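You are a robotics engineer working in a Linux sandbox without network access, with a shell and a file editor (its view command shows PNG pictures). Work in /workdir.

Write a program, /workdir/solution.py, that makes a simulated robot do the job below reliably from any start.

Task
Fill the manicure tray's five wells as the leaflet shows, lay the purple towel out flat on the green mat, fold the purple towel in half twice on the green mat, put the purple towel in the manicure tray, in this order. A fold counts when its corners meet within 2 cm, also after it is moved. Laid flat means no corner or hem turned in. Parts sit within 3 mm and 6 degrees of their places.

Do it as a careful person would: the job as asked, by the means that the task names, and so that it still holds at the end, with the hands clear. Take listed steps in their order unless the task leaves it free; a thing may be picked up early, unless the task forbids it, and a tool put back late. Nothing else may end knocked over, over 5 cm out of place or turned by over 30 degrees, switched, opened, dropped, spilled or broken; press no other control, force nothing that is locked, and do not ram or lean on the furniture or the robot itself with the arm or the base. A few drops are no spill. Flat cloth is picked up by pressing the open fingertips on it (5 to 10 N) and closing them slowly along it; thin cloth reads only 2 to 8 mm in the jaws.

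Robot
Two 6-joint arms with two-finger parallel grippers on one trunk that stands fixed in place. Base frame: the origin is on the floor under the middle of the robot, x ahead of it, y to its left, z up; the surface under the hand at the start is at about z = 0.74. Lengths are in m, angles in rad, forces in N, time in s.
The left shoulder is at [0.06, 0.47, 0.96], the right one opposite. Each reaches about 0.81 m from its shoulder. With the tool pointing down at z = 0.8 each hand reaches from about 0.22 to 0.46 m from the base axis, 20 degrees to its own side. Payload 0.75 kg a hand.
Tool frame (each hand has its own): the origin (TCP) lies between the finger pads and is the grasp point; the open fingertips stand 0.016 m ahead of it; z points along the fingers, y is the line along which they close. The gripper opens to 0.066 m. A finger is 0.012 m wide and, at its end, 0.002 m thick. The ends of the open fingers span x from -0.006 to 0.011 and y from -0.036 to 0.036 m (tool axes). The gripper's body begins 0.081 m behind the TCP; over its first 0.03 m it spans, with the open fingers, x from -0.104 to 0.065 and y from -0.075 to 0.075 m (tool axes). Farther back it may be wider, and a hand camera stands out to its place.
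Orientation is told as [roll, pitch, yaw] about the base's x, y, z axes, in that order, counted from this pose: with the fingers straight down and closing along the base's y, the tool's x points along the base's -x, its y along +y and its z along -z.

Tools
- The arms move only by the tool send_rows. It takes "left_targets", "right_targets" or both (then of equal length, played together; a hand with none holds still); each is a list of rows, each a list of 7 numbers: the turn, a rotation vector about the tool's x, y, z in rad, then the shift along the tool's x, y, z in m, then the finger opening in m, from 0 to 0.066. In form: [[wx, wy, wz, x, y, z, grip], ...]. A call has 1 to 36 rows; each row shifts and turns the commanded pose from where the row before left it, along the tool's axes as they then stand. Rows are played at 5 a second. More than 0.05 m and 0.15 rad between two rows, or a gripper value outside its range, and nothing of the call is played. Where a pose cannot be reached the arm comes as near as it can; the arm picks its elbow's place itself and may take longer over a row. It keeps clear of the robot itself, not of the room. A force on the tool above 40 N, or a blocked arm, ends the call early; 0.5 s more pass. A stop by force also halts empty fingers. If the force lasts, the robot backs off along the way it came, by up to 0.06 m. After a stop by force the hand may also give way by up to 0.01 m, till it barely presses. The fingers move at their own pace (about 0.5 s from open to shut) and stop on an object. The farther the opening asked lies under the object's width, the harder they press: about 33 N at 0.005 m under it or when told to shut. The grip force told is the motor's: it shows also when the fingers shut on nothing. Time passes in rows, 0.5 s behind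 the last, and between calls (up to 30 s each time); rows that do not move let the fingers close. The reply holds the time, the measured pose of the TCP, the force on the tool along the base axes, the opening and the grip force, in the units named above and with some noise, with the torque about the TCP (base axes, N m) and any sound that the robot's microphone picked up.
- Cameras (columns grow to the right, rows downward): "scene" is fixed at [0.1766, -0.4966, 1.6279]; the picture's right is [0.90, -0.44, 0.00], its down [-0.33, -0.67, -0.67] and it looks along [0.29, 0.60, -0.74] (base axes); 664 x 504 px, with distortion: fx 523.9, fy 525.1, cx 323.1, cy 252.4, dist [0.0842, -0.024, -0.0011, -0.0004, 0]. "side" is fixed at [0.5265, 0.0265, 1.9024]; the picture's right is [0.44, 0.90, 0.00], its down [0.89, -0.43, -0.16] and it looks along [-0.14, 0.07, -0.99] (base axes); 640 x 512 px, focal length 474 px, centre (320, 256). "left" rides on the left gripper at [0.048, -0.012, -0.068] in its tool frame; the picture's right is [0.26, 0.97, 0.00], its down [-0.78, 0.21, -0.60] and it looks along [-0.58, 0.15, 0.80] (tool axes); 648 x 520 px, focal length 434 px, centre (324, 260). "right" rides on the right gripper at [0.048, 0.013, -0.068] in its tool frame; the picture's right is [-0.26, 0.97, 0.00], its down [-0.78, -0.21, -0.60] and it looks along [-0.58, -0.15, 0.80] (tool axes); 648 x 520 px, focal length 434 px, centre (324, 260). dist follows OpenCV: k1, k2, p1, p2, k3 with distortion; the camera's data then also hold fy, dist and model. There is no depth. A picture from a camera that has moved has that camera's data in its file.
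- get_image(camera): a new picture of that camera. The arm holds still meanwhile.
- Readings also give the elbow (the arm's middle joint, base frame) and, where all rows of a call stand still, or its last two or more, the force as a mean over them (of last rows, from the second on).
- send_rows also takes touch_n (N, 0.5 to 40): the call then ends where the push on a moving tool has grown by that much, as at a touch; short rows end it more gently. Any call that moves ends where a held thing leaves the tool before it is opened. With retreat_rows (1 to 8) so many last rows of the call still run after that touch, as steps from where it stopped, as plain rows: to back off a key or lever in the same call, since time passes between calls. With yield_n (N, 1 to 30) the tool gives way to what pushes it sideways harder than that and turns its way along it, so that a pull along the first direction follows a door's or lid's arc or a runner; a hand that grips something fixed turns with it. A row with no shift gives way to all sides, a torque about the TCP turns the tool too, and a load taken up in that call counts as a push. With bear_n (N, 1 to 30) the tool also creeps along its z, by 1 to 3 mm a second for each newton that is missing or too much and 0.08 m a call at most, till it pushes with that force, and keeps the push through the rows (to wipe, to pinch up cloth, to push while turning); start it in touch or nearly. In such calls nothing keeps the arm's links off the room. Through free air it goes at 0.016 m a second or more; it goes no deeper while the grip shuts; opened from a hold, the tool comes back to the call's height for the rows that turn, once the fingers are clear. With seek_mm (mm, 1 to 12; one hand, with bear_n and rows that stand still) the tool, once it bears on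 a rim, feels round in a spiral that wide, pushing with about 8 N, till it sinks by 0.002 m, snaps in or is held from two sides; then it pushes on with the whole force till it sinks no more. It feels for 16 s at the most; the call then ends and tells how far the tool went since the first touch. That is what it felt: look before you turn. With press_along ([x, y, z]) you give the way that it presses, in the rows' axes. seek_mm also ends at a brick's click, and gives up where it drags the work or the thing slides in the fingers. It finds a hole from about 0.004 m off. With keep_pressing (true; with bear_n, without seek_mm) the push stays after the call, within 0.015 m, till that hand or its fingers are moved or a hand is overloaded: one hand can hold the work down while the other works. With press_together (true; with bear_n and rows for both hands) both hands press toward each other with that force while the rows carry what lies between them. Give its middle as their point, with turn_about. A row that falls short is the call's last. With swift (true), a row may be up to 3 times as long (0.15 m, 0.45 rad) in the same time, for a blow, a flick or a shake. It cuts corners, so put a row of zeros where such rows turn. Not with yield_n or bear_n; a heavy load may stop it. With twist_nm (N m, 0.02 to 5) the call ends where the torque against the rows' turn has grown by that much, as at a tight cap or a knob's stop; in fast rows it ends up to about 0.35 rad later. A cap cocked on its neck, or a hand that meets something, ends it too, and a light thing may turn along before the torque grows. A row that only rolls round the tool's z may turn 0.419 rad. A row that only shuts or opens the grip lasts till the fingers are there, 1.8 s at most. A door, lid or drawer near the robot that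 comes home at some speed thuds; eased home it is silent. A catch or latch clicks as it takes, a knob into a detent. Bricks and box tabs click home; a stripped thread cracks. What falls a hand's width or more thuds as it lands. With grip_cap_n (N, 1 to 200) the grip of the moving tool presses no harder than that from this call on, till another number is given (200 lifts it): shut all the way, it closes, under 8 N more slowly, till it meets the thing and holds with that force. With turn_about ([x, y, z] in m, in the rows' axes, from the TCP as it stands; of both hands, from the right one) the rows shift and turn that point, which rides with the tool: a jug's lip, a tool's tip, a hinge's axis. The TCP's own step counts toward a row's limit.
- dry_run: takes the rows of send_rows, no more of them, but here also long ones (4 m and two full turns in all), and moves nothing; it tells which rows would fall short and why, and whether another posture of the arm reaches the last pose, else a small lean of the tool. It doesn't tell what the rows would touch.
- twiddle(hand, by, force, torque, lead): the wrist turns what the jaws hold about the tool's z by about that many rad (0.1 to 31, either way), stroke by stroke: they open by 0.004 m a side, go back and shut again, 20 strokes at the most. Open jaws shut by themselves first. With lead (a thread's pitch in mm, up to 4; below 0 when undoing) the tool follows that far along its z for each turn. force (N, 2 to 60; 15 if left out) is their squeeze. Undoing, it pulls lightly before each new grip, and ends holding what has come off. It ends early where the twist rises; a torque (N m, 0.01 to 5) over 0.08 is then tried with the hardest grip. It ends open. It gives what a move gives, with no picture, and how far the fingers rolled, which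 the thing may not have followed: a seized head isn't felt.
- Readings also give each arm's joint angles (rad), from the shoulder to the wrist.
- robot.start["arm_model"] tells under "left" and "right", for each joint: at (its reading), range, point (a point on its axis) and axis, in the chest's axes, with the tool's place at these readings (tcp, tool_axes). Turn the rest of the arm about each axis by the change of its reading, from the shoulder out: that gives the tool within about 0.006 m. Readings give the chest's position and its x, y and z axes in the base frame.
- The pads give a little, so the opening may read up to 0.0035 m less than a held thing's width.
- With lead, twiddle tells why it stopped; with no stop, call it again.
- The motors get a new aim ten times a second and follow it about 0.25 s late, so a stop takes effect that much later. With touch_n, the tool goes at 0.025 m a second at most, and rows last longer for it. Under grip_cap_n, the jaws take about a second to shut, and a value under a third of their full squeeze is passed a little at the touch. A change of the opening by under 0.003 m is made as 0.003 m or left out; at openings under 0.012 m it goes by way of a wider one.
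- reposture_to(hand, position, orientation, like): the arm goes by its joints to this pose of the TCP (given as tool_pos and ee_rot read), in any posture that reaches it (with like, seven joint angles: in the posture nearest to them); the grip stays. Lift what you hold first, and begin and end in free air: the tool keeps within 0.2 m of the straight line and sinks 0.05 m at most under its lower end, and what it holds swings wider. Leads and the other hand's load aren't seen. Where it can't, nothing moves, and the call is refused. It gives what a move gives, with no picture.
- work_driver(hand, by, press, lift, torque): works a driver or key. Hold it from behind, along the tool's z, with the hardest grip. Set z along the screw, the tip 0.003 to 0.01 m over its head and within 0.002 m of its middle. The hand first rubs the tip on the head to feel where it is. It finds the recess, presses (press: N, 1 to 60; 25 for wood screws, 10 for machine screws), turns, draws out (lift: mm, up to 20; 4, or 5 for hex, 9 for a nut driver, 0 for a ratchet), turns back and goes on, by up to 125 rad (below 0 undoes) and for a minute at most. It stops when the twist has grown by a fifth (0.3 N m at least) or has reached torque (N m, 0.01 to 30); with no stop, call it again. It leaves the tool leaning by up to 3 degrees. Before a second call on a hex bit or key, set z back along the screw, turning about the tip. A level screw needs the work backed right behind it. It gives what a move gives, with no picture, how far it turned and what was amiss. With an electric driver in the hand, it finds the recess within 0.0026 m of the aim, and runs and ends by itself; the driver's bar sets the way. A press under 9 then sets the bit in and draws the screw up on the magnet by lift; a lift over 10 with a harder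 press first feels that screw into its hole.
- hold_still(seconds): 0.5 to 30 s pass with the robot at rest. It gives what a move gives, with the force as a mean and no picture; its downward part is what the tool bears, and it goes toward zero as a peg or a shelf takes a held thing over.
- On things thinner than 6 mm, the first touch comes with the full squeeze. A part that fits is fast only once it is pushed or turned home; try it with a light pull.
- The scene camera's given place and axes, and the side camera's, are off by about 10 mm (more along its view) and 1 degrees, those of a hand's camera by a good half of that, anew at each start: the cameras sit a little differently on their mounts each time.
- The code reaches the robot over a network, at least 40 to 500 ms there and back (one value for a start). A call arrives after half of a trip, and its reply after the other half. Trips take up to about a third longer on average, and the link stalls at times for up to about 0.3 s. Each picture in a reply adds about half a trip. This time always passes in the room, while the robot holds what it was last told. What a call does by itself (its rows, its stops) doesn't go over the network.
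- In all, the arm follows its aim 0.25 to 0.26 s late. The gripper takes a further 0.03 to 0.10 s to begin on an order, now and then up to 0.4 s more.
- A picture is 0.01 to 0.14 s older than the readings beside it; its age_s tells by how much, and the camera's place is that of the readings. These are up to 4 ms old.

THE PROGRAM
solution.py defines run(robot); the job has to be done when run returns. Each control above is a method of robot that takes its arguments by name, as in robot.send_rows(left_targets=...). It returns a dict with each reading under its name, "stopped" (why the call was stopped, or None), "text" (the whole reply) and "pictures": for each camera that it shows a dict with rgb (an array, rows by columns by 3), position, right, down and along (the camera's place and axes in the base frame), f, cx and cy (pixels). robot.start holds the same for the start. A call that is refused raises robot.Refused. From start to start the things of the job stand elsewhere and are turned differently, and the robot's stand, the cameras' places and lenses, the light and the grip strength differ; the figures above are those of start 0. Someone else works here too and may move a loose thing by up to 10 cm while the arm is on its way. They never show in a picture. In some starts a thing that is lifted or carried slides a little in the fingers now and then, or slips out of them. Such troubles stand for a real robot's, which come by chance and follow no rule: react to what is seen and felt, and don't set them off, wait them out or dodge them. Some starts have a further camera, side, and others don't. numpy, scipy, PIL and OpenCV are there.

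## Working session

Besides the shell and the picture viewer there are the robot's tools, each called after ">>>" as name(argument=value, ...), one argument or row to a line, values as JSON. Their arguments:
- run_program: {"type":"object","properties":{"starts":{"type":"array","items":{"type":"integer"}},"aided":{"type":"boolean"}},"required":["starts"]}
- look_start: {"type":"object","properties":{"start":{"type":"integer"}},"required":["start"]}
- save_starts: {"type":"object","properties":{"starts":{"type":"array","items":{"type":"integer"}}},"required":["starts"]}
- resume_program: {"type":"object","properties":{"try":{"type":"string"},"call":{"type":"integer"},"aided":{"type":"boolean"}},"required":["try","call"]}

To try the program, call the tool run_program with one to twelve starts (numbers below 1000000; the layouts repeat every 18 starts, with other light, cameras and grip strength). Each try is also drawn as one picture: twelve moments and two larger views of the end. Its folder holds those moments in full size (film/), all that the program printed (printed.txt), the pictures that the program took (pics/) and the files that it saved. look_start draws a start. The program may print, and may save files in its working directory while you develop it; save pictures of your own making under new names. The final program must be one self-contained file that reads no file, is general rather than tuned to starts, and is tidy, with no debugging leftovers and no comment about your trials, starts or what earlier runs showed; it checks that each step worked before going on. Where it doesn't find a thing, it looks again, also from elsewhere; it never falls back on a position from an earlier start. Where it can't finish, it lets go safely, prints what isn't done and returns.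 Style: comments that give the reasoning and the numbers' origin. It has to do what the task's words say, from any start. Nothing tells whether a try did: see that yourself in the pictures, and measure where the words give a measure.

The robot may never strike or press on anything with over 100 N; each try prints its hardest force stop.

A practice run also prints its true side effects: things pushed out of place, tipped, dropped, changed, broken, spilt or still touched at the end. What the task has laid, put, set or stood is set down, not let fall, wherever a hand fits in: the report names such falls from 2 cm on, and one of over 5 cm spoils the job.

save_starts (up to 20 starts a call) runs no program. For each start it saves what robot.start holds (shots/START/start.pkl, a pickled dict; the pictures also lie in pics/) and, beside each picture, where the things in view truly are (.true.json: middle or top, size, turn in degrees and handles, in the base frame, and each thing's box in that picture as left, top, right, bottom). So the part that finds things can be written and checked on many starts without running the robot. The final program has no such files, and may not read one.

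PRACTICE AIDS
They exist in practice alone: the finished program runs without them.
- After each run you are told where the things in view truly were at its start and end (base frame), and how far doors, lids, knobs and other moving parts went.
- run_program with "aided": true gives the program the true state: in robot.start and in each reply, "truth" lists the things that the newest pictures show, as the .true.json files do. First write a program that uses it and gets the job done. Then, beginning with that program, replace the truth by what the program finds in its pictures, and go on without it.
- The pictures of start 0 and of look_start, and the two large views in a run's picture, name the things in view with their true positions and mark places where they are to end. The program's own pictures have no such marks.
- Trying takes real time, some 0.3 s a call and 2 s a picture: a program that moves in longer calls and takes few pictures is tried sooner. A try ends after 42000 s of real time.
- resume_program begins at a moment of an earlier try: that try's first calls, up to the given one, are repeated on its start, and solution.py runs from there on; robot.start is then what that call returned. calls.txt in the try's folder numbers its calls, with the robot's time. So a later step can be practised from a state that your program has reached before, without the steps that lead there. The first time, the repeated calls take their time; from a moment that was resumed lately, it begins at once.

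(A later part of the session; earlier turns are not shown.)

```bash
cd /workdir && wc -l src/*.py exp/r2.py && cat src/i_towel.py
```

```text
   167 src/a_kin.py
   213 src/b_view.py
   261 src/c_calib.py
   192 src/d_rig.py
   264 src/e_parts.py
   271 src/f_bench.py
   386 src/g_filling.py
   281 src/h_cloth.py
   312 src/i_towel.py
   215 exp/r2.py
  2562 total


# ======================================================================================
# Steps 2 to 4: the towel
# ======================================================================================

INWARD = {side: np.array([0.0, MIRROR[side]]) for side in SHOULDER}   # from each hand towards the other


def round_about(point, radius):
    return point[:2] + radius * circle(12)


class Towel:
    """Lays the towel out, folds it twice and puts it in the tray."""

    def __init__(self, bench):
        self.bench, self.rig, self.hands = bench, bench.rig, Hands(bench)
        self.last_seen = bench.mat.p if bench.heap is None else bench.heap.data.mean(axis=0)
        bench.heap = None

    def run(self):
        for _ in range(ATTEMPTS):
            try:
                strip = self.fold_lengthwise(self.lay_flat())
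                self.stow(self.fold_across(strip))
                return
            except Setback as setback:
                print(f"towel: {setback}")
                self.put_down()
        raise Failure("the towel could not be folded and put in the tray")

    def put_down(self):
        """Lower whatever is held to the mat and let go of it."""
        hands = self.hands
        empty = [side for side in SHOULDER if side not in hands.holding or self.rig.width(side) < 0.0012]
        if empty:
            hands.let_go({side: np.zeros(2) for side in empty})
            self.bench.travel({side: self.bench.hub(side) for side in empty})
        if hands.holding:
            nips = {side: hands.nip(side) for side in hands.holding}
            middle = np.mean(list(nips.values()), axis=0)
            self.last_seen = np.array([self.bench.mat.p[0] - 0.04, 0.03, middle[2]])
            spots = {side: self.last_seen + 0.9 * (nip - middle) for side, nip in nips.items()}
            hands.carry({side: [spot, at_height(spot, MAT_Z + 0.04)] for side, spot in spots.items()})
            hands.let_go({side: np.zeros(2) for side in spots})

    def see(self, spots, distance=0.4, z=MAT_Z + LAYER / 2):
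        """The towel's footprint, looked for among the spots first, with all its rim seen twice if may be."""
        views = []
        for _ in range(4):
            views += self.hands.glance(spots, views, distance)
            try:
                shape = Footprint(views, z)
            except Setback:
                views = self.bench.sweep()
                shape = Footprint(views, z)
            spots = shape.rim()
            if np.min(sum(view.shows(view.project(at_height(spots, z))) for view in views)) >= 2:
                break
        self.last_seen = shape.middle
        return shape

    def see_end(self, point, radius):
        """The footprint round a point where the towel lies while a hand holds up the rest of it."""
        views = []
        for _ in range(2):
            views += self.hands.glance(round_about(point, radius), views, 0.28)
        return Footprint(views)

    # ---- laying out ----

    def lay_flat(self):
        """Drape the towel by a long hem until it is seen to lie flat on the mat. Returns its corners."""
        shape, drapes = self.see(round_about(self.last_seen, 0.17)), 0
        for _ in range(8):
            if self.lies_flat(shape):
                return shape.quad()
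            hem = self.free_hem(shape) if shape.area > 0.7 * TOWEL.prod() and drapes < 3 else None
            if hem is None:
                shape, drapes = self.open_out(shape), 0
                hem = self.free_hem(shape)
            if hem is not None:
                shape, drapes = self.spread(*hem), drapes + 1
        raise Setback("it would not lie flat")

    def lies_flat(self, shape):
        """A turned-in hem makes a side short, and a turned-in corner leaves the place bare where the hems meet."""
        corners = shape.quad()
        sides = norm(corners - np.roll(corners, -1, axis=0))
        return (shape.area > 0.96 * TOWEL.prod() and np.all(np.abs(sides - np.tile(TOWEL, 2)) < 0.012)
                and cdist(corners, shape.outline).min(axis=1).max() < 0.012
                and np.all(np.abs(self.bench.mat.inner(at_height(corners, 0.0))[:, :2]) < LANDMARKS["mat"][:2] / 2)
                and all(plan[0] < np.inf for plan in self.far_corner_plans(corners).values()))

    def free_hem(self, shape):
        """(pinch plans, span, face) for the best long hem that lies free from corner to corner, or None."""
        best = (np.inf, None)
        for right, left in itertools.permutations([corner for corner in shape.corners() if corner[2] < 2.4], 2):
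            length = norm(left[0] - right[0])
            if left[0][1] - right[0][1] < 0.12 or not TOWEL[1] - 0.07 < length < TOWEL[1] + 0.025:
                continue
            share = shape.hem_share(right[0], left[0])
            # Lifted by this hem, the side that is up now faces the way in which the cloth lies from it.
            face = 0.0 if (shape.middle - right[0]) @ left_of(left[0] - right[0]) < 0 else np.pi
            # The far edge of a towel that lies double is a fold and no hem.
            if share > 0.6 and (face == 0 or shape.area > 0.7 * TOWEL.prod()):
                plans = {side: self.hands.pinch_plan(side, *corner[:2], slack=0.7, ending=face)
                         for side, corner in (("left", left), ("right", right))}
                cost = (0.3 * sum(plan[0] for plan in plans.values()) - 2 * share + 20 * abs(length - TOWEL[1])
                        + max(left[2], 1.9) + max(right[2], 1.9) + 0.1 * face)
                if cost < best[0]:
                    best = (cost, (plans, min(length, TOWEL[1]) - 0.024, face))
        return best[1]

    def spread(self, plans, span, face):
        """Lift the towel by the ends of a long hem and drape it over the mat."""
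        mat = self.bench.mat.p
        far = min(mat[0] + TOWEL[0] / 2, 0.685)   # the right arm reaches no corner beyond that
        middle = np.array([far - TOWEL[0] / 2, mat[1] - 0.01])
        self.hands.pinch(plans)
        self.drape(span, TOWEL[0] - HELD, [far - 0.022, middle[1]], {side: face for side in SHOULDER})
        self.hands.let_go({side: unit([1.0, 0.0] - 0.5 * INWARD[side]) for side in SHOULDER})
        return self.see(middle + 0.75 * TOWEL * circle(4), 0.45)

    def drape(self, span, drop, end, faces):
        """Hang the cloth, `drop` long, between the hands and draw it over the table's front edge up to `end`.

        The edge strokes it smooth, and its free parts trail towards the robot.
        """
        def carry(*stops, **options):
            self.hands.carry({side: [at_height([x, end[1]] - INWARD[side] * (span - slack) / 2, MAT_Z + z)
                                     for x, z, slack in stops] for side in SHOULDER},
                             faces, {side: 0.55 * INWARD[side] for side in SHOULDER}, **options)

        front = self.bench.mat.p[0] + TABLE_FRONT
        before = max(front - 0.03, 0.23)   # nearer, and it would touch the robot's plinth
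        slack = max(0.02, span - norm(self.hands.nip("left") - self.hands.nip("right")))
        carry((front + 0.15, 0.2, slack), (front + 0.13, drop + 0.07, 0.02))
        carry((before, drop + 0.05, 0.0), rest=2)
        self.hands.spy("stretched", SHOULDER)
        shares = np.array([0.2, 0.4, 0.6, 0.75, 0.88])
        radii = drop - 0.05 + shares * (end[0] - front - drop + 0.05)
        carry((before, drop - 0.05, 0.0), *zip(front + radii * np.sin(shares * np.pi / 2), radii * np.cos(shares * np.pi / 2),
                                               0 * shares), (end[0], 0.02, 0.0), step=0.018)
        self.hands.spy("draped", SHOULDER)

    def open_out(self, shape):
        """Turn a heap into two overlapping triangles, the upper one with a free long hem.

        However the towel is held, its lowest point is a corner; and held by a corner, its
        lowest point is the opposite one. Draped by those two, it folds along its diagonal.
        """
        hands = self.hands
        grips = [(side, hands.pinch_plan(side, point, inward, 2, slack=1.2), angle)
                 for point, inward, angle in shape.corners() for side in SHOULDER]
        if not grips:
            raise Setback("no place to take hold of it was found")
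        side, plan, _ = min(grips, key=lambda grip: grip[1][0] + abs(grip[2] - 1.6) + np.random.uniform(0, 0.3))
        hands.pinch({side: plan})
        for _ in range(5):
            length = self.hang(side)
            self.take_lowest_corner(side, length)
            if length > norm(TOWEL) - 0.05:
                break
            hands.carry({side: [at_height(hands.nip(side)[:2] - 0.25 * length * INWARD[side], MAT_Z + 0.04)]},
                        leans={side: 0.5 * INWARD[side]})
            hands.let_go({side: -INWARD[side]})
            side = OTHER[side]
        else:
            raise Setback("it would not hang by one corner")
        drop = TOWEL.prod() / norm(TOWEL)
        end = np.array([self.bench.mat.p[0] + 0.06, 0.04])
        self.drape(length - HELD - 0.025, drop, end, self.facing_each_other())
        hands.let_go({side: -INWARD[side] for side in SHOULDER})
        return self.see(end + [[0, -0.25], [0, 0.25], [-drop, -0.1], [-drop, 0.1]], 0.45)

    def facing_each_other(self):
        """Faces that put a finger of each holding hand, whichever needs less of the wrist, towards the other hand."""
        return {side: -np.copysign(np.pi / 2, offset) for side, offset in self.hands.holding.items()}

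    def hang(self, side):
        """Let the towel hang free from one hand, and see with the other how far down it reaches."""
        hands, bench, other = self.hands, self.bench, OTHER[side]
        top = at_height([bench.mat.p[0] - 0.11, 0] - 0.03 * INWARD[side], MAT_Z + norm(TOWEL) + 0.05)
        bench.travel({other: bench.hub(other)})
        hands.carry({side: [at_height(0.7 * hands.nip(side) + 0.3 * top, MAT_Z + 0.26), top]}, self.facing_each_other(),
                    step=0.03)
        views = []
        for x, y in ((0.27, 0.36), (0.5, 0.3)):
            post = np.array([x, y * MIRROR[side], TRAVEL_Z])
            bench.travel({other: hands.pose_at(other, post, heading(top - post), 0.55 * unit((top - post)[:2]))}, rest=1)
            views.append(self.rig.look(other))
        views += bench.fixed_views()
        column = Grid(top - 0.14, top + 0.14, 0.008).xy.reshape(-1, 2)
        points = np.vstack([at_height(column, z) for z in np.arange(MAT_Z + 0.01, top[2] - 0.15, 0.008)])
        points = points[painted_share(views, [view.paint("purple") for view in views], points) > 0.9]
        if not len(points):
            raise Setback("it is not seen to hang from the hand")
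        # The very tip is too thin and dark to show.
        return min(self.rig.tool(side).outer(NIP)[2] - points[:, 2].min() + 0.015, norm(TOWEL) - HELD)

    def take_lowest_corner(self, side, length):
        """Trail the hanging towel so that its lowest corner comes to lie flat, and pinch that with the other hand."""
        hands, way = self.hands, INWARD[side]
        spot = np.array([self.bench.mat.p[0] - 0.11, 0.0])
        stops = ((0.09, length), (-0.03, length - 0.05), (-0.12, length - 0.11), (-0.45 * length, 0.55 * length))
        hands.carry({side: [at_height(spot + y * way, MAT_Z + z) for y, z in stops]}, self.facing_each_other(),
                    {side: 0.4 * way}, step=0.022)
        corners = [corner for corner in self.see_end(spot, 0.1).corners() if norm(corner[0] - spot) < 0.2]
        if not corners:
            raise Setback("its lowest corner is not to be seen")
        point, inward, _ = max(corners, key=lambda corner: norm(corner[0] - hands.nip(side)[:2]) - 0.03 * max(corner[2], 1.8))
        hands.pinch({OTHER[side]: hands.pinch_plan(OTHER[side], point, inward, slack=1.2)})

    # ---- folding ----

    def far_corner_plans(self, corners):
        near_right, far_right, far_left, near_left = corners
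        away = unit(far_right + far_left - near_right - near_left)
        return {side: self.hands.pinch_plan(side, corner, unit(MIRROR[side] * left_of(away) - away),
                                            ending=heading(-MIRROR[side] * left_of(away) - away))
                for side, corner in (("left", far_left), ("right", far_right))}

    def fold_lengthwise(self, corners):
        """Bring the far corners onto the near ones. Returns the corners of the strip."""
        hands = self.hands
        near_right, far_right, far_left, near_left = corners
        away = unit(far_right + far_left - near_right - near_left)
        inward = {side: unit(away + MIRROR[side] * left_of(away)) for side in SHOULDER}
        ends = {side: at_height(corner + (HELD + 0.003) * inward[side] - 0.004 * left_of(away), MAT_Z + 0.016)
                for side, corner in (("left", near_left), ("right", near_right))}
        hands.pinch(self.far_corner_plans(corners))
        # The arch stays inside the half circle round the fold, so that the lower half is not dragged.
        arch = ((0.2, 0.09), (0.45, 0.125), (0.7, 0.1), (0.86, 0.06))
        hands.carry({side: [at_height(hands.nip(side) + share * (end - hands.nip(side)), MAT_Z + z) for share, z in arch]
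                     for side, end in ends.items()}, {side: heading(-inward[side]) for side in ends},
                    {side: 0.6 * inward[side] for side in ends}, step=0.015)
        hands.settle(ends)
        hands.let_go({side: -inward[side] for side in ends})
        strip = self.see([near_right, (near_right + far_right) / 2, (near_left + far_left) / 2, near_left], 0.36, MAT_Z + LAYER).quad()
        self.inspect({"right": (strip[0], inward["right"]), "left": (strip[3], inward["left"])}, MAT_Z + 2 * LAYER)
        return strip

    def inspect(self, corners, z):
        views = {side: [] for side in corners}
        for offset in (-0.7, 0.0, 0.7):
            goals = {}
            for side, (point, inward) in corners.items():
                posts = (self.bench.viewpoint(side, at_height(point, z), heading(inward) + offset, distance) for distance in (0.17, 0.2, 0.25))
                goals[side] = next(filter(None, posts), self.bench.hub(side))
            self.bench.travel(goals, MAT_Z + 0.1, rest=1)
            for side in corners:
                views[side].append(self.rig.look(side))
        self.bench.register(sum(views.values(), []))
        return views

    def fold_across(self, corners):
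        """Bring the strip's left end onto its right one. Returns the corners of the packet."""
        hands, side = self.hands, "left"
        near_right, far_right, far_left, near_left = corners
        along = unit(near_left + far_left - near_right - far_right)
        start, end = (near_left + far_left) / 2, (near_right + far_right) / 2
        hands.pinch({side: hands.pinch_plan(side, start, -along, 2, slack=0.15)})
        # The left arm does not reach the right end where it lies. Lifting the strip draws that end
        # in, by the height less the 7 cm that the sagging cloth takes up.
        draw = max(self.bench.mat.p[1] - 0.08, 0.05) - end[1]
        end = end + draw * along
        faces = {side: heading(-along)}
        hands.carry({side: [at_height(start - 0.02 * along, MAT_Z + 0.1), at_height(start + 0.01 * along, MAT_Z + 0.08 + draw),
                            at_height(end + 0.17 * along, MAT_Z + 0.18), at_height(end + 0.12 * along, MAT_Z + 0.15)]},
                    faces, step=0.015)
        hands.spy("high", [side])
        shape = self.see_end(end, 0.1)
        self.bench.travel({OTHER[side]: self.bench.hub(OTHER[side])})
        end += along * np.percentile((shape.outline[norm(shape.outline - end) < 0.07] - end) @ along, 30)
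        away = -left_of(along)
        near, far = (shape.corner_near(end + sign * away * TOWEL[0] / 4, along, -sign * away) for sign in (-1, 1))
        away = unit(away + unit(far - near))
        along = left_of(away)
        end = near + away * norm(start - near_left) + (HELD + 0.002) * along
        hands.carry({side: [at_height(end + 0.075 * along, MAT_Z + 0.115), at_height(end + 0.035 * along, MAT_Z + 0.07)]},
                    {side: heading(-along)}, {side: 0.3 * along}, step=0.015)
        hands.settle({side: at_height(end, MAT_Z + 0.026)})
        hands.let_go({side: -along})
        packet = self.see([near, far, far + 0.2 * along, near + 0.2 * along], 0.28, MAT_Z + 2 * LAYER).quad()
        self.bench.travel({"left": self.bench.hub("left")})
        self.inspect({"right": (packet[0], unit(away + along))}, MAT_Z + 4 * LAYER)
        return packet

    # ---- putting away ----

    def stow(self, corners):
        """Lift the packet by its open end and lay it, same side up, in the tray's compartment."""
        hands, bench, side = self.hands, self.bench, "left"
        near_right, far_right, far_left, near_left = corners
        along, edge = unit(near_left + far_left - near_right - far_right), (near_right + far_right) / 2
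        hands.pinch({side: hands.pinch_plan(side, edge, along, 4, slack=0.3)})
        hands.carry({side: [at_height(edge + y * along, MAT_Z + z) for y, z in ((0.08, 0.12), (0.15, 0.19), (0.16, 0.34))]},
                    {side: heading(along)}, step=0.018)
        hands.spy("high", [side])
        middle = bench.tray.outer(at_height(np.mean(COMPARTMENT, axis=0), 0.0))[:2]
        along = bench.tray.R[:2, 1] * np.sign(bench.tray.R[:2, 1].sum())
        faces = {side: heading(along)}
        hands.carry({side: [at_height(middle + 0.085 * along, MAT_Z + 0.34)]}, faces, step=0.02, rest=3)
        stops = ((0.085, 0.2), (0.05, 0.175), (-0.01, 0.13), (-0.055, 0.08))
        hands.carry({side: [at_height(middle + y * along, MAT_Z + z) for y, z in stops]}, faces, {side: 0.3 * along}, step=0.012)
        hands.settle({side: at_height(middle - 0.08 * along, MAT_Z + 0.022)})
        hands.let_go({side: -0.5 * along})
        packet = self.see(round_about(middle, 0.12), 0.28, MAT_Z + 0.015).quad()
        inward = unit(along - left_of(along))
        self.inspect({side: (packet[np.argmin(packet @ inward)], inward)}, MAT_Z + 0.027)
```

```bash
cd /workdir && cat src/h_cloth.py
```

```text
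# ======================================================================================
# Seeing and holding cloth
# ======================================================================================

TOWEL = np.array([0.293, 0.396])             # width and length, measured on the flat towel
LAYER = 0.006                                # the height that each loose layer of it takes up
NIP = np.array([FINGER_MIDDLE, 0.0, TIP])    # where cloth leaves the jaws, in the tool's frame
BITE = 0.03                                  # how far inside a hem the inner fingertip comes down
HELD = 0.012                                 # most of that slides out again; this much stays in the jaws


def crossing(point, way, other_point, other_way):
    return point + way * ((other_point - point) @ left_of(other_way)) / (way @ left_of(other_way))


def colour_steps(view, start, end, z, offsets):
    """How sharply the colour changes across each of some parallel lines (NaN where a line is not seen).

    The lines lie 1 mm apart, at `offsets` to the left of start-end. The weave averages out along them.
    """
    lines = np.linspace(start, end, 16)[:, None] + offsets[:, None] * left_of(unit(end - start))
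    pixels = view.project(at_height(lines, z))
    profile = np.log(sample(view.rgb, pixels) + 0.02).mean(axis=0)
    steps = np.abs(ndimage.correlate1d(profile, [-0.5, -0.5, 0, 0.5, 0.5], axis=0, mode="nearest")).max(axis=1)
    return np.where(view.shows(pixels).all(axis=0), steps, np.nan)


class Footprint:
    """The ground that the towel covers: the places that look purple in every view that shows them."""

    def __init__(self, views, z=MAT_Z + LAYER / 2):
        self.views, self.z, self.grid = views, z, Grid(*WORK_AREA, 0.002)
        masks = [ndimage.binary_fill_holes(view.paint("purple")) for view in views]
        purple = painted_share(views, masks, at_height(self.grid.xy, z), 1) > 0.8
        patches = blobs(grown(shrunk(grown(purple, 3), 4), 1), 1000)   # closes slits and drops slivers
        if not patches:
            raise Setback("the towel is not to be seen there")
        self.mask = ndimage.binary_fill_holes(patches[0])
        self.area = self.mask.sum() * self.grid.cell ** 2
        self.middle = self.grid.xy[self.mask].mean(axis=0)
        self.outline = self.grid.points(outlines(self.mask, 1.0)[0][0])

    def rim(self):
        """Spots all round, a little outside the outline."""
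        return self.grid.points(outlines(grown(self.mask, 5))[0][0][::12])

    def corners(self, reach=14):
        """The outline's pointed places as (point, direction into the cloth, angle), sharpest first."""
        ring = self.outline
        before, after = (unit(np.roll(ring, shift, axis=0) - ring) for shift in (reach, -reach))
        inward = unit(before + after)
        convex = sample(self.mask.view(np.uint8), self.grid.cells(ring + 0.008 * inward)) > 0.5
        angles = np.where(convex, np.arccos(np.clip((before * after).sum(axis=1), -1, 1)), np.pi)
        peaks = np.flatnonzero((angles == ndimage.minimum_filter1d(angles, reach + 1, mode="wrap")) & (angles < 2.7))
        return [(ring[i], inward[i], angles[i]) for i in sorted(peaks, key=angles.__getitem__)]

    def corner_near(self, corner, *ways):
        """Where two sides of the outline meet that run from about `corner` in about these directions."""
        for _ in range(3):
            sides = []
            for way in ways:
                along, aside = (self.outline - corner) @ way, (self.outline - corner) @ left_of(way)
                # The tip itself is left out, since it may be rounded or stand up.
                near = (along > 0.018) & (along < 0.07) & (np.abs(aside) < np.minimum(0.8 * along, 0.04))
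                slope, start = np.polyfit(along[near], aside[near], 1) if near.sum() > 10 else (0.0, 0.0)
                sides += [corner + start * left_of(way), way + np.clip(slope, -0.4, 0.4) * left_of(way)]
            corner = crossing(*sides)
        return corner

    def quad(self):
        """The corners of a four-sided outline, anticlockwise from the near right one."""
        box = cv2.boxPoints(cv2.minAreaRect(self.outline.astype(np.float32))).astype(float)
        box = box[np.argsort([heading(corner - box.mean(axis=0)) for corner in box])]
        return np.array([self.corner_near(box[i], unit(box[i - 1] - box[i]), unit(box[i - 3] - box[i])) for i in range(4)])

    def hem_share(self, start, end):
        """Along how much (0 to 1) of the line between two points an edge is to be seen."""
        stops, offsets = np.linspace(start, end, 15)[1:-1], np.arange(-0.02, 0.02, 0.001)
        steps = np.array([[colour_steps(view, a, b, self.z + LAYER, offsets).max() for view in self.views]
                          for a, b in zip(stops, stops[1:])])
        # Plain cloth gives steps of 0.03, a hem 0.3 and more; a shadow's edge is in few of the views.
        return np.mean(2 * (steps > 0.1).sum(axis=1) > np.isfinite(steps).sum(axis=1))


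class Hands:
    """Pinching, carrying and letting go of cloth. Places are those of the nip between the fingertips."""

    def __init__(self, bench):
        self.bench, self.rig = bench, bench.rig
        self.holding = {}   # side -> the hand's yaw less the heading of the finger that came down on the cloth
        self.blanks = {side: self.rig.look(side) for side in SHOULDER}
        for view in self.blanks.values():   # these only tell what a camera would see past the open fingers
            view.hidden[:] = False
            self.rig.hide_fingers(view, OPEN)

    def nip(self, side):
        return self.rig.aim[side].outer(NIP)

    def lean(self, side):
        """The level vector towards which, and by whose length, the fingers are swung from straight down."""
        fingers = self.rig.aim[side].R[:, 2]
        return unit(fingers[:2]) * np.arccos(np.clip(-fingers[2], -1, 1))

    def yaw(self, side):
        """Where the hand's camera would face if the fingers were swung straight down."""
        swing = tool_axes(0.0, norm(self.lean(side)), heading(self.lean(side))) @ DOWN_POSE
        return heading(-swing.T @ self.rig.aim[side].R[:, 0])

    def pose_at(self, side, point, yaw, lean=(0.0, 0.0)):
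        """The hand with its nip at a point, leaning as nearly as wanted as the arm's reach lets it."""
        way = outward(side, point)[:2]
        most = min(1.5, 0.78 + 4 * max(0.0, point[2] - MAT_Z - 0.01))   # more, and the hand's body would touch down
        for share in (1.0, 0.8, 0.6, 0.4, 0.2, 0.0):
            for extra in np.arange(0, 1.6, 0.04):
                swing = np.multiply(lean, share * np.clip(1.3 - extra, 0, 1)) + extra * way
                R = tool_axes(yaw, min(norm(swing), most), heading(swing))
                tool = Pose(point - R @ NIP, R)
                if self.bench.allows(side, tool, 0.01):
                    # A lean that is merely wished for must not straighten the wrist or come near anything.
                    q = joints_for(side, tool)
                    if not share or (q[4] * np.cos(q[3]) > 0.3 and self.bench.gap(arm_points(side, tool), ground=False) > 0.015):
                        return tool
                    break
        raise Setback("the towel would have to go beyond the arm's reach")

    # ---- taking hold ----

    @staticmethod
    def astride(toe, across, R, opening, roll):
        """The tool with its outer fingertip at `toe`, rolled so that the inner one is the higher."""
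        R = turn(-roll * at_height(left_of(across), 0.0)) @ R
        return Pose(toe + R[:, 1] * np.sign(R[:2, 1] @ across) * opening / 2 - R @ NIP, R)

    def pinch_plan(self, side, edge, inward, layers=1, slack=0.5, ending=None):
        """(cost, opening, pose with open jaws, pose with shut jaws) for pinching an edge of the cloth.

        The jaws close along `inward`, or up to `slack` radians off it. The inner fingertip pins the
        cloth and stays put; the outer one slides along the ground and turns the hem up. `ending` is
        the heading that the inner finger is to get later, for which the wrist must have room.
        """
        def fits(tool, width):
            return self.bench.allows(side, tool, 0.008) and self.bench.room(side, tool, width, ["tray"], touching=True) > 0.004

        bite, margin = BITE + 0.005 * (layers - 1), 0.006 + 0.002 * layers
        opening = bite + margin
        roll = 0.004 * (layers - 1) / opening   # pressed layers are 4 mm thick
        best = (np.inf, None, None, None)
        for off in sorted(np.linspace(-slack, slack, 1 + 2 * int(np.ceil(slack / 0.13))), key=abs):
            across = towards(heading(inward) + off)
            pin = edge + inward * bite
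            level = self.bench.ground([pin, pin - across * opening])[:, 2].max()
            bearing = heading(outward(side, pin)) - (0 if ending is None else wrap(ending - heading(inward)) / 2)
            yaw = bearing + wrap(heading(across) + np.pi / 2 - bearing, np.pi)
            for lean in np.arange(0, 0.8, 0.06) * np.sign(towards(yaw) @ outward(side, pin)[:2]):
                cost = abs(off) + 0.6 * lean ** 2
                if cost >= best[0]:
                    break
                R = tool_axes(yaw, lean, yaw)
                wide = self.astride(at_height(pin - across * opening, level), across, R, opening, roll)
                shut = self.astride(at_height(pin, level + 0.6 * roll * opening), across, R, 0.0, 1.5 * roll)
                if fits(wide, opening) and fits(shut, 0.0):
                    best = (cost, opening, wide, shut)
        return best

    def pinch(self, plans):
        """Carry out a pinch plan with each named hand, and lift the cloth a little."""
        rig = self.rig
        if any(plan[0] == np.inf for plan in plans.values()):
            raise Setback("that part of the towel is out of reach")
        _, openings, wide, shut = (dict(zip(plans, part)) for part in zip(*plans.values()))
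        idle = {side: self.bench.hub(side) for side in SHOULDER.keys() - plans.keys() - self.holding.keys()}
        if idle:
            self.bench.travel(idle)
        self.bench.travel({side: tool.shifted(UP * 0.09) for side, tool in wide.items()}, TABLE_Z + 0.16, grips=openings)
        rig.creep({side: tool.shifted(UP * 0.03) for side, tool in wide.items()}, [0.5, 1.0])
        # The arm gives with the square of its reach; so much too deep presses with about 7 N.
        press = {side: -UP * (0.001 + 0.025 * norm((tool.p - SHOULDER[side])[:2]) ** 2) for side, tool in wide.items()}
        rig.follow({side: [wide[side].shifted(press[side])] for side in plans}, 0.008)
        self.spy("down", plans)
        rig.follow({side: [shut[side].shifted(press[side])] for side in plans}, 0.002,
                   grips={side: 0.0 for side in plans}, rest=3, grip_cap_n=200)
        self.holding.update({side: wrap(self.yaw(side) - heading(shut[side].outer(NIP) - wide[side].outer(NIP)))
                             for side in plans})
        self.spy("shut", plans)
        for side in plans:
            rig.trim[side][:] = 0
        rig.follow({side: [shut[side].shifted(UP * 0.045)] for side in plans}, 0.012)
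        self.spy("up", plans)
        self.check_hold()

    def check_hold(self):
        # One layer reads 2.4 mm or more, empty jaws under 0.5 mm.
        if any(self.rig.width(side) < 0.0012 for side in self.holding):
            raise Setback("the towel is not in the fingers")

    def spy(self, tag, sides):
        pass

    # ---- carrying ----

    def carry(self, paths, faces=None, leans=None, step=0.025, rest=0):
        """Take the nips through their lists of points.

        On the way each hand swings evenly to its lean, and turns until the finger that came
        down on the cloth is on the side that `faces` gives as a heading.
        """
        poses = {}
        for side, path in paths.items():
            line = np.vstack([self.nip(side), path])
            shares = np.linspace(0, 1, 1 + len(path) * max(1, 8 // len(path)))[1:]
            points = np.array([np.interp(shares, np.linspace(0, 1, len(line)), axis) for axis in line.T]).T
            # Counted from the arm's own direction, the yaw never passes through the wrist's stop.
            first = last = wrap(self.yaw(side) - heading(outward(side, line[0])))
            if faces:
                last += wrap(faces[side] + self.holding[side] - heading(outward(side, line[-1])) - first)
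            last = np.clip(last, -2.7, 2.7)
            lean, new_lean = self.lean(side), leans[side] if leans else 0.0
            poses[side] = [self.pose_at(side, point, heading(outward(side, point)) + first + share * (last - first),
                                        lean + share * (new_lean - lean)) for point, share in zip(points, shares)]
        self.rig.follow(poses, step, rest=rest)
        self.check_hold()

    def settle(self, points):
        """Bring the nips the last few centimetres to their points, as exactly as may be."""
        for side in points:
            self.rig.retrim(side)
        self.rig.creep({side: self.pose_at(side, point, self.yaw(side), self.lean(side)) for side, point in points.items()},
                       [0.6, 1.0], 0.01)
        self.spy("laid", points)

    def let_go(self, backs):
        """Open the named hands and draw each away along its level direction, then up."""
        rig = self.rig
        rig.set_jaws({side: [min(OPEN, max(0.0, rig.width(side)) + 0.018)] for side in backs})
        for side in backs:
            self.holding.pop(side, None)
            rig.trim[side][5] = max(rig.trim[side][5], 0.0) + 0.008   # friction now works the other way
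        self.spy("open", backs)
        rig.follow({side: [rig.aim[side].shifted(at_height(0.025 * back, z)) for z in (0.025, 0.09)]
                    for side, back in backs.items()}, 0.015)
        rig.set_jaws({side: [OPEN] for side in backs})

    # ---- looking ----

    def glance(self, spots, views, distance):
        """One more registered view by each free hand, from where it best shows the spots least seen so far."""
        bench, spots = self.bench, at_height(spots, MAT_Z)
        need = 0.2 ** sum((view.shows(view.project(spots)) for view in views), np.zeros(len(spots)))
        free = [side for side in SHOULDER if side not in self.holding]
        free.sort(key=lambda side: norm(spots.mean(axis=0) - SHOULDER[side]))
        goals, lookers = {}, []
        for side in free:
            other = goals.get(OTHER[side], None if OTHER[side] in free else self.rig.aim[OTHER[side]])
            posts = (tool for tool in self._posts(side, spots, need / need.sum(), distance, views)
                     if other is None or bench.apart(side, tool, other) > 0.07)
            goals[side] = next(posts, None)
            lookers += [side] * bool(goals[side])
            goals[side] = goals[side] or bench.hub(side)
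        bench.travel(goals, rest=1)
        fresh = [self.rig.look(side) for side in lookers]
        if fresh:
            bench.register(fresh)
        return fresh

    def _posts(self, side, spots, weights, distance, views):
        """Poses to look from, best first: steep, near, clear of the fingers, and soon got to."""
        blank, middle, posts = self.blanks[side], (spots.mean(axis=0) + weights @ spots) / 2, []
        for yaw in heading(outward(side, middle)) + np.arange(-2.5, 2.6, 0.5):
            for lean, more in ((-0.2, 0.0), (0.15, 0.08), (0.45, 0.0), (0.5, 0.15)):
                tool = self.bench.viewpoint(side, middle, yaw, distance + more, lean)
                if tool is None or tool.p[1] * MIRROR[side] > -0.02:   # each hand keeps to its own side
                    continue
                camera = tool @ self.rig.cal.mount[side]
                if all(norm(camera.p - view.pose.p) > 0.25 * distance for view in views):
                    pixels, rays = blank.project(spots, camera), camera.p - spots
                    clear = np.all([blank.shows(pixels + [margin, 10], 20) for margin in (-15, 15)], axis=0)
                    worth = weights @ (clear * unit(rays)[:, 2] * np.sqrt(distance / norm(rays)))
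                    posts.append((worth - 0.04 * norm(self.rig.aim[side].twist_to(tool)[:3]), tool))
        return [tool for _, tool in sorted(posts, key=lambda post: -post[0])]
```

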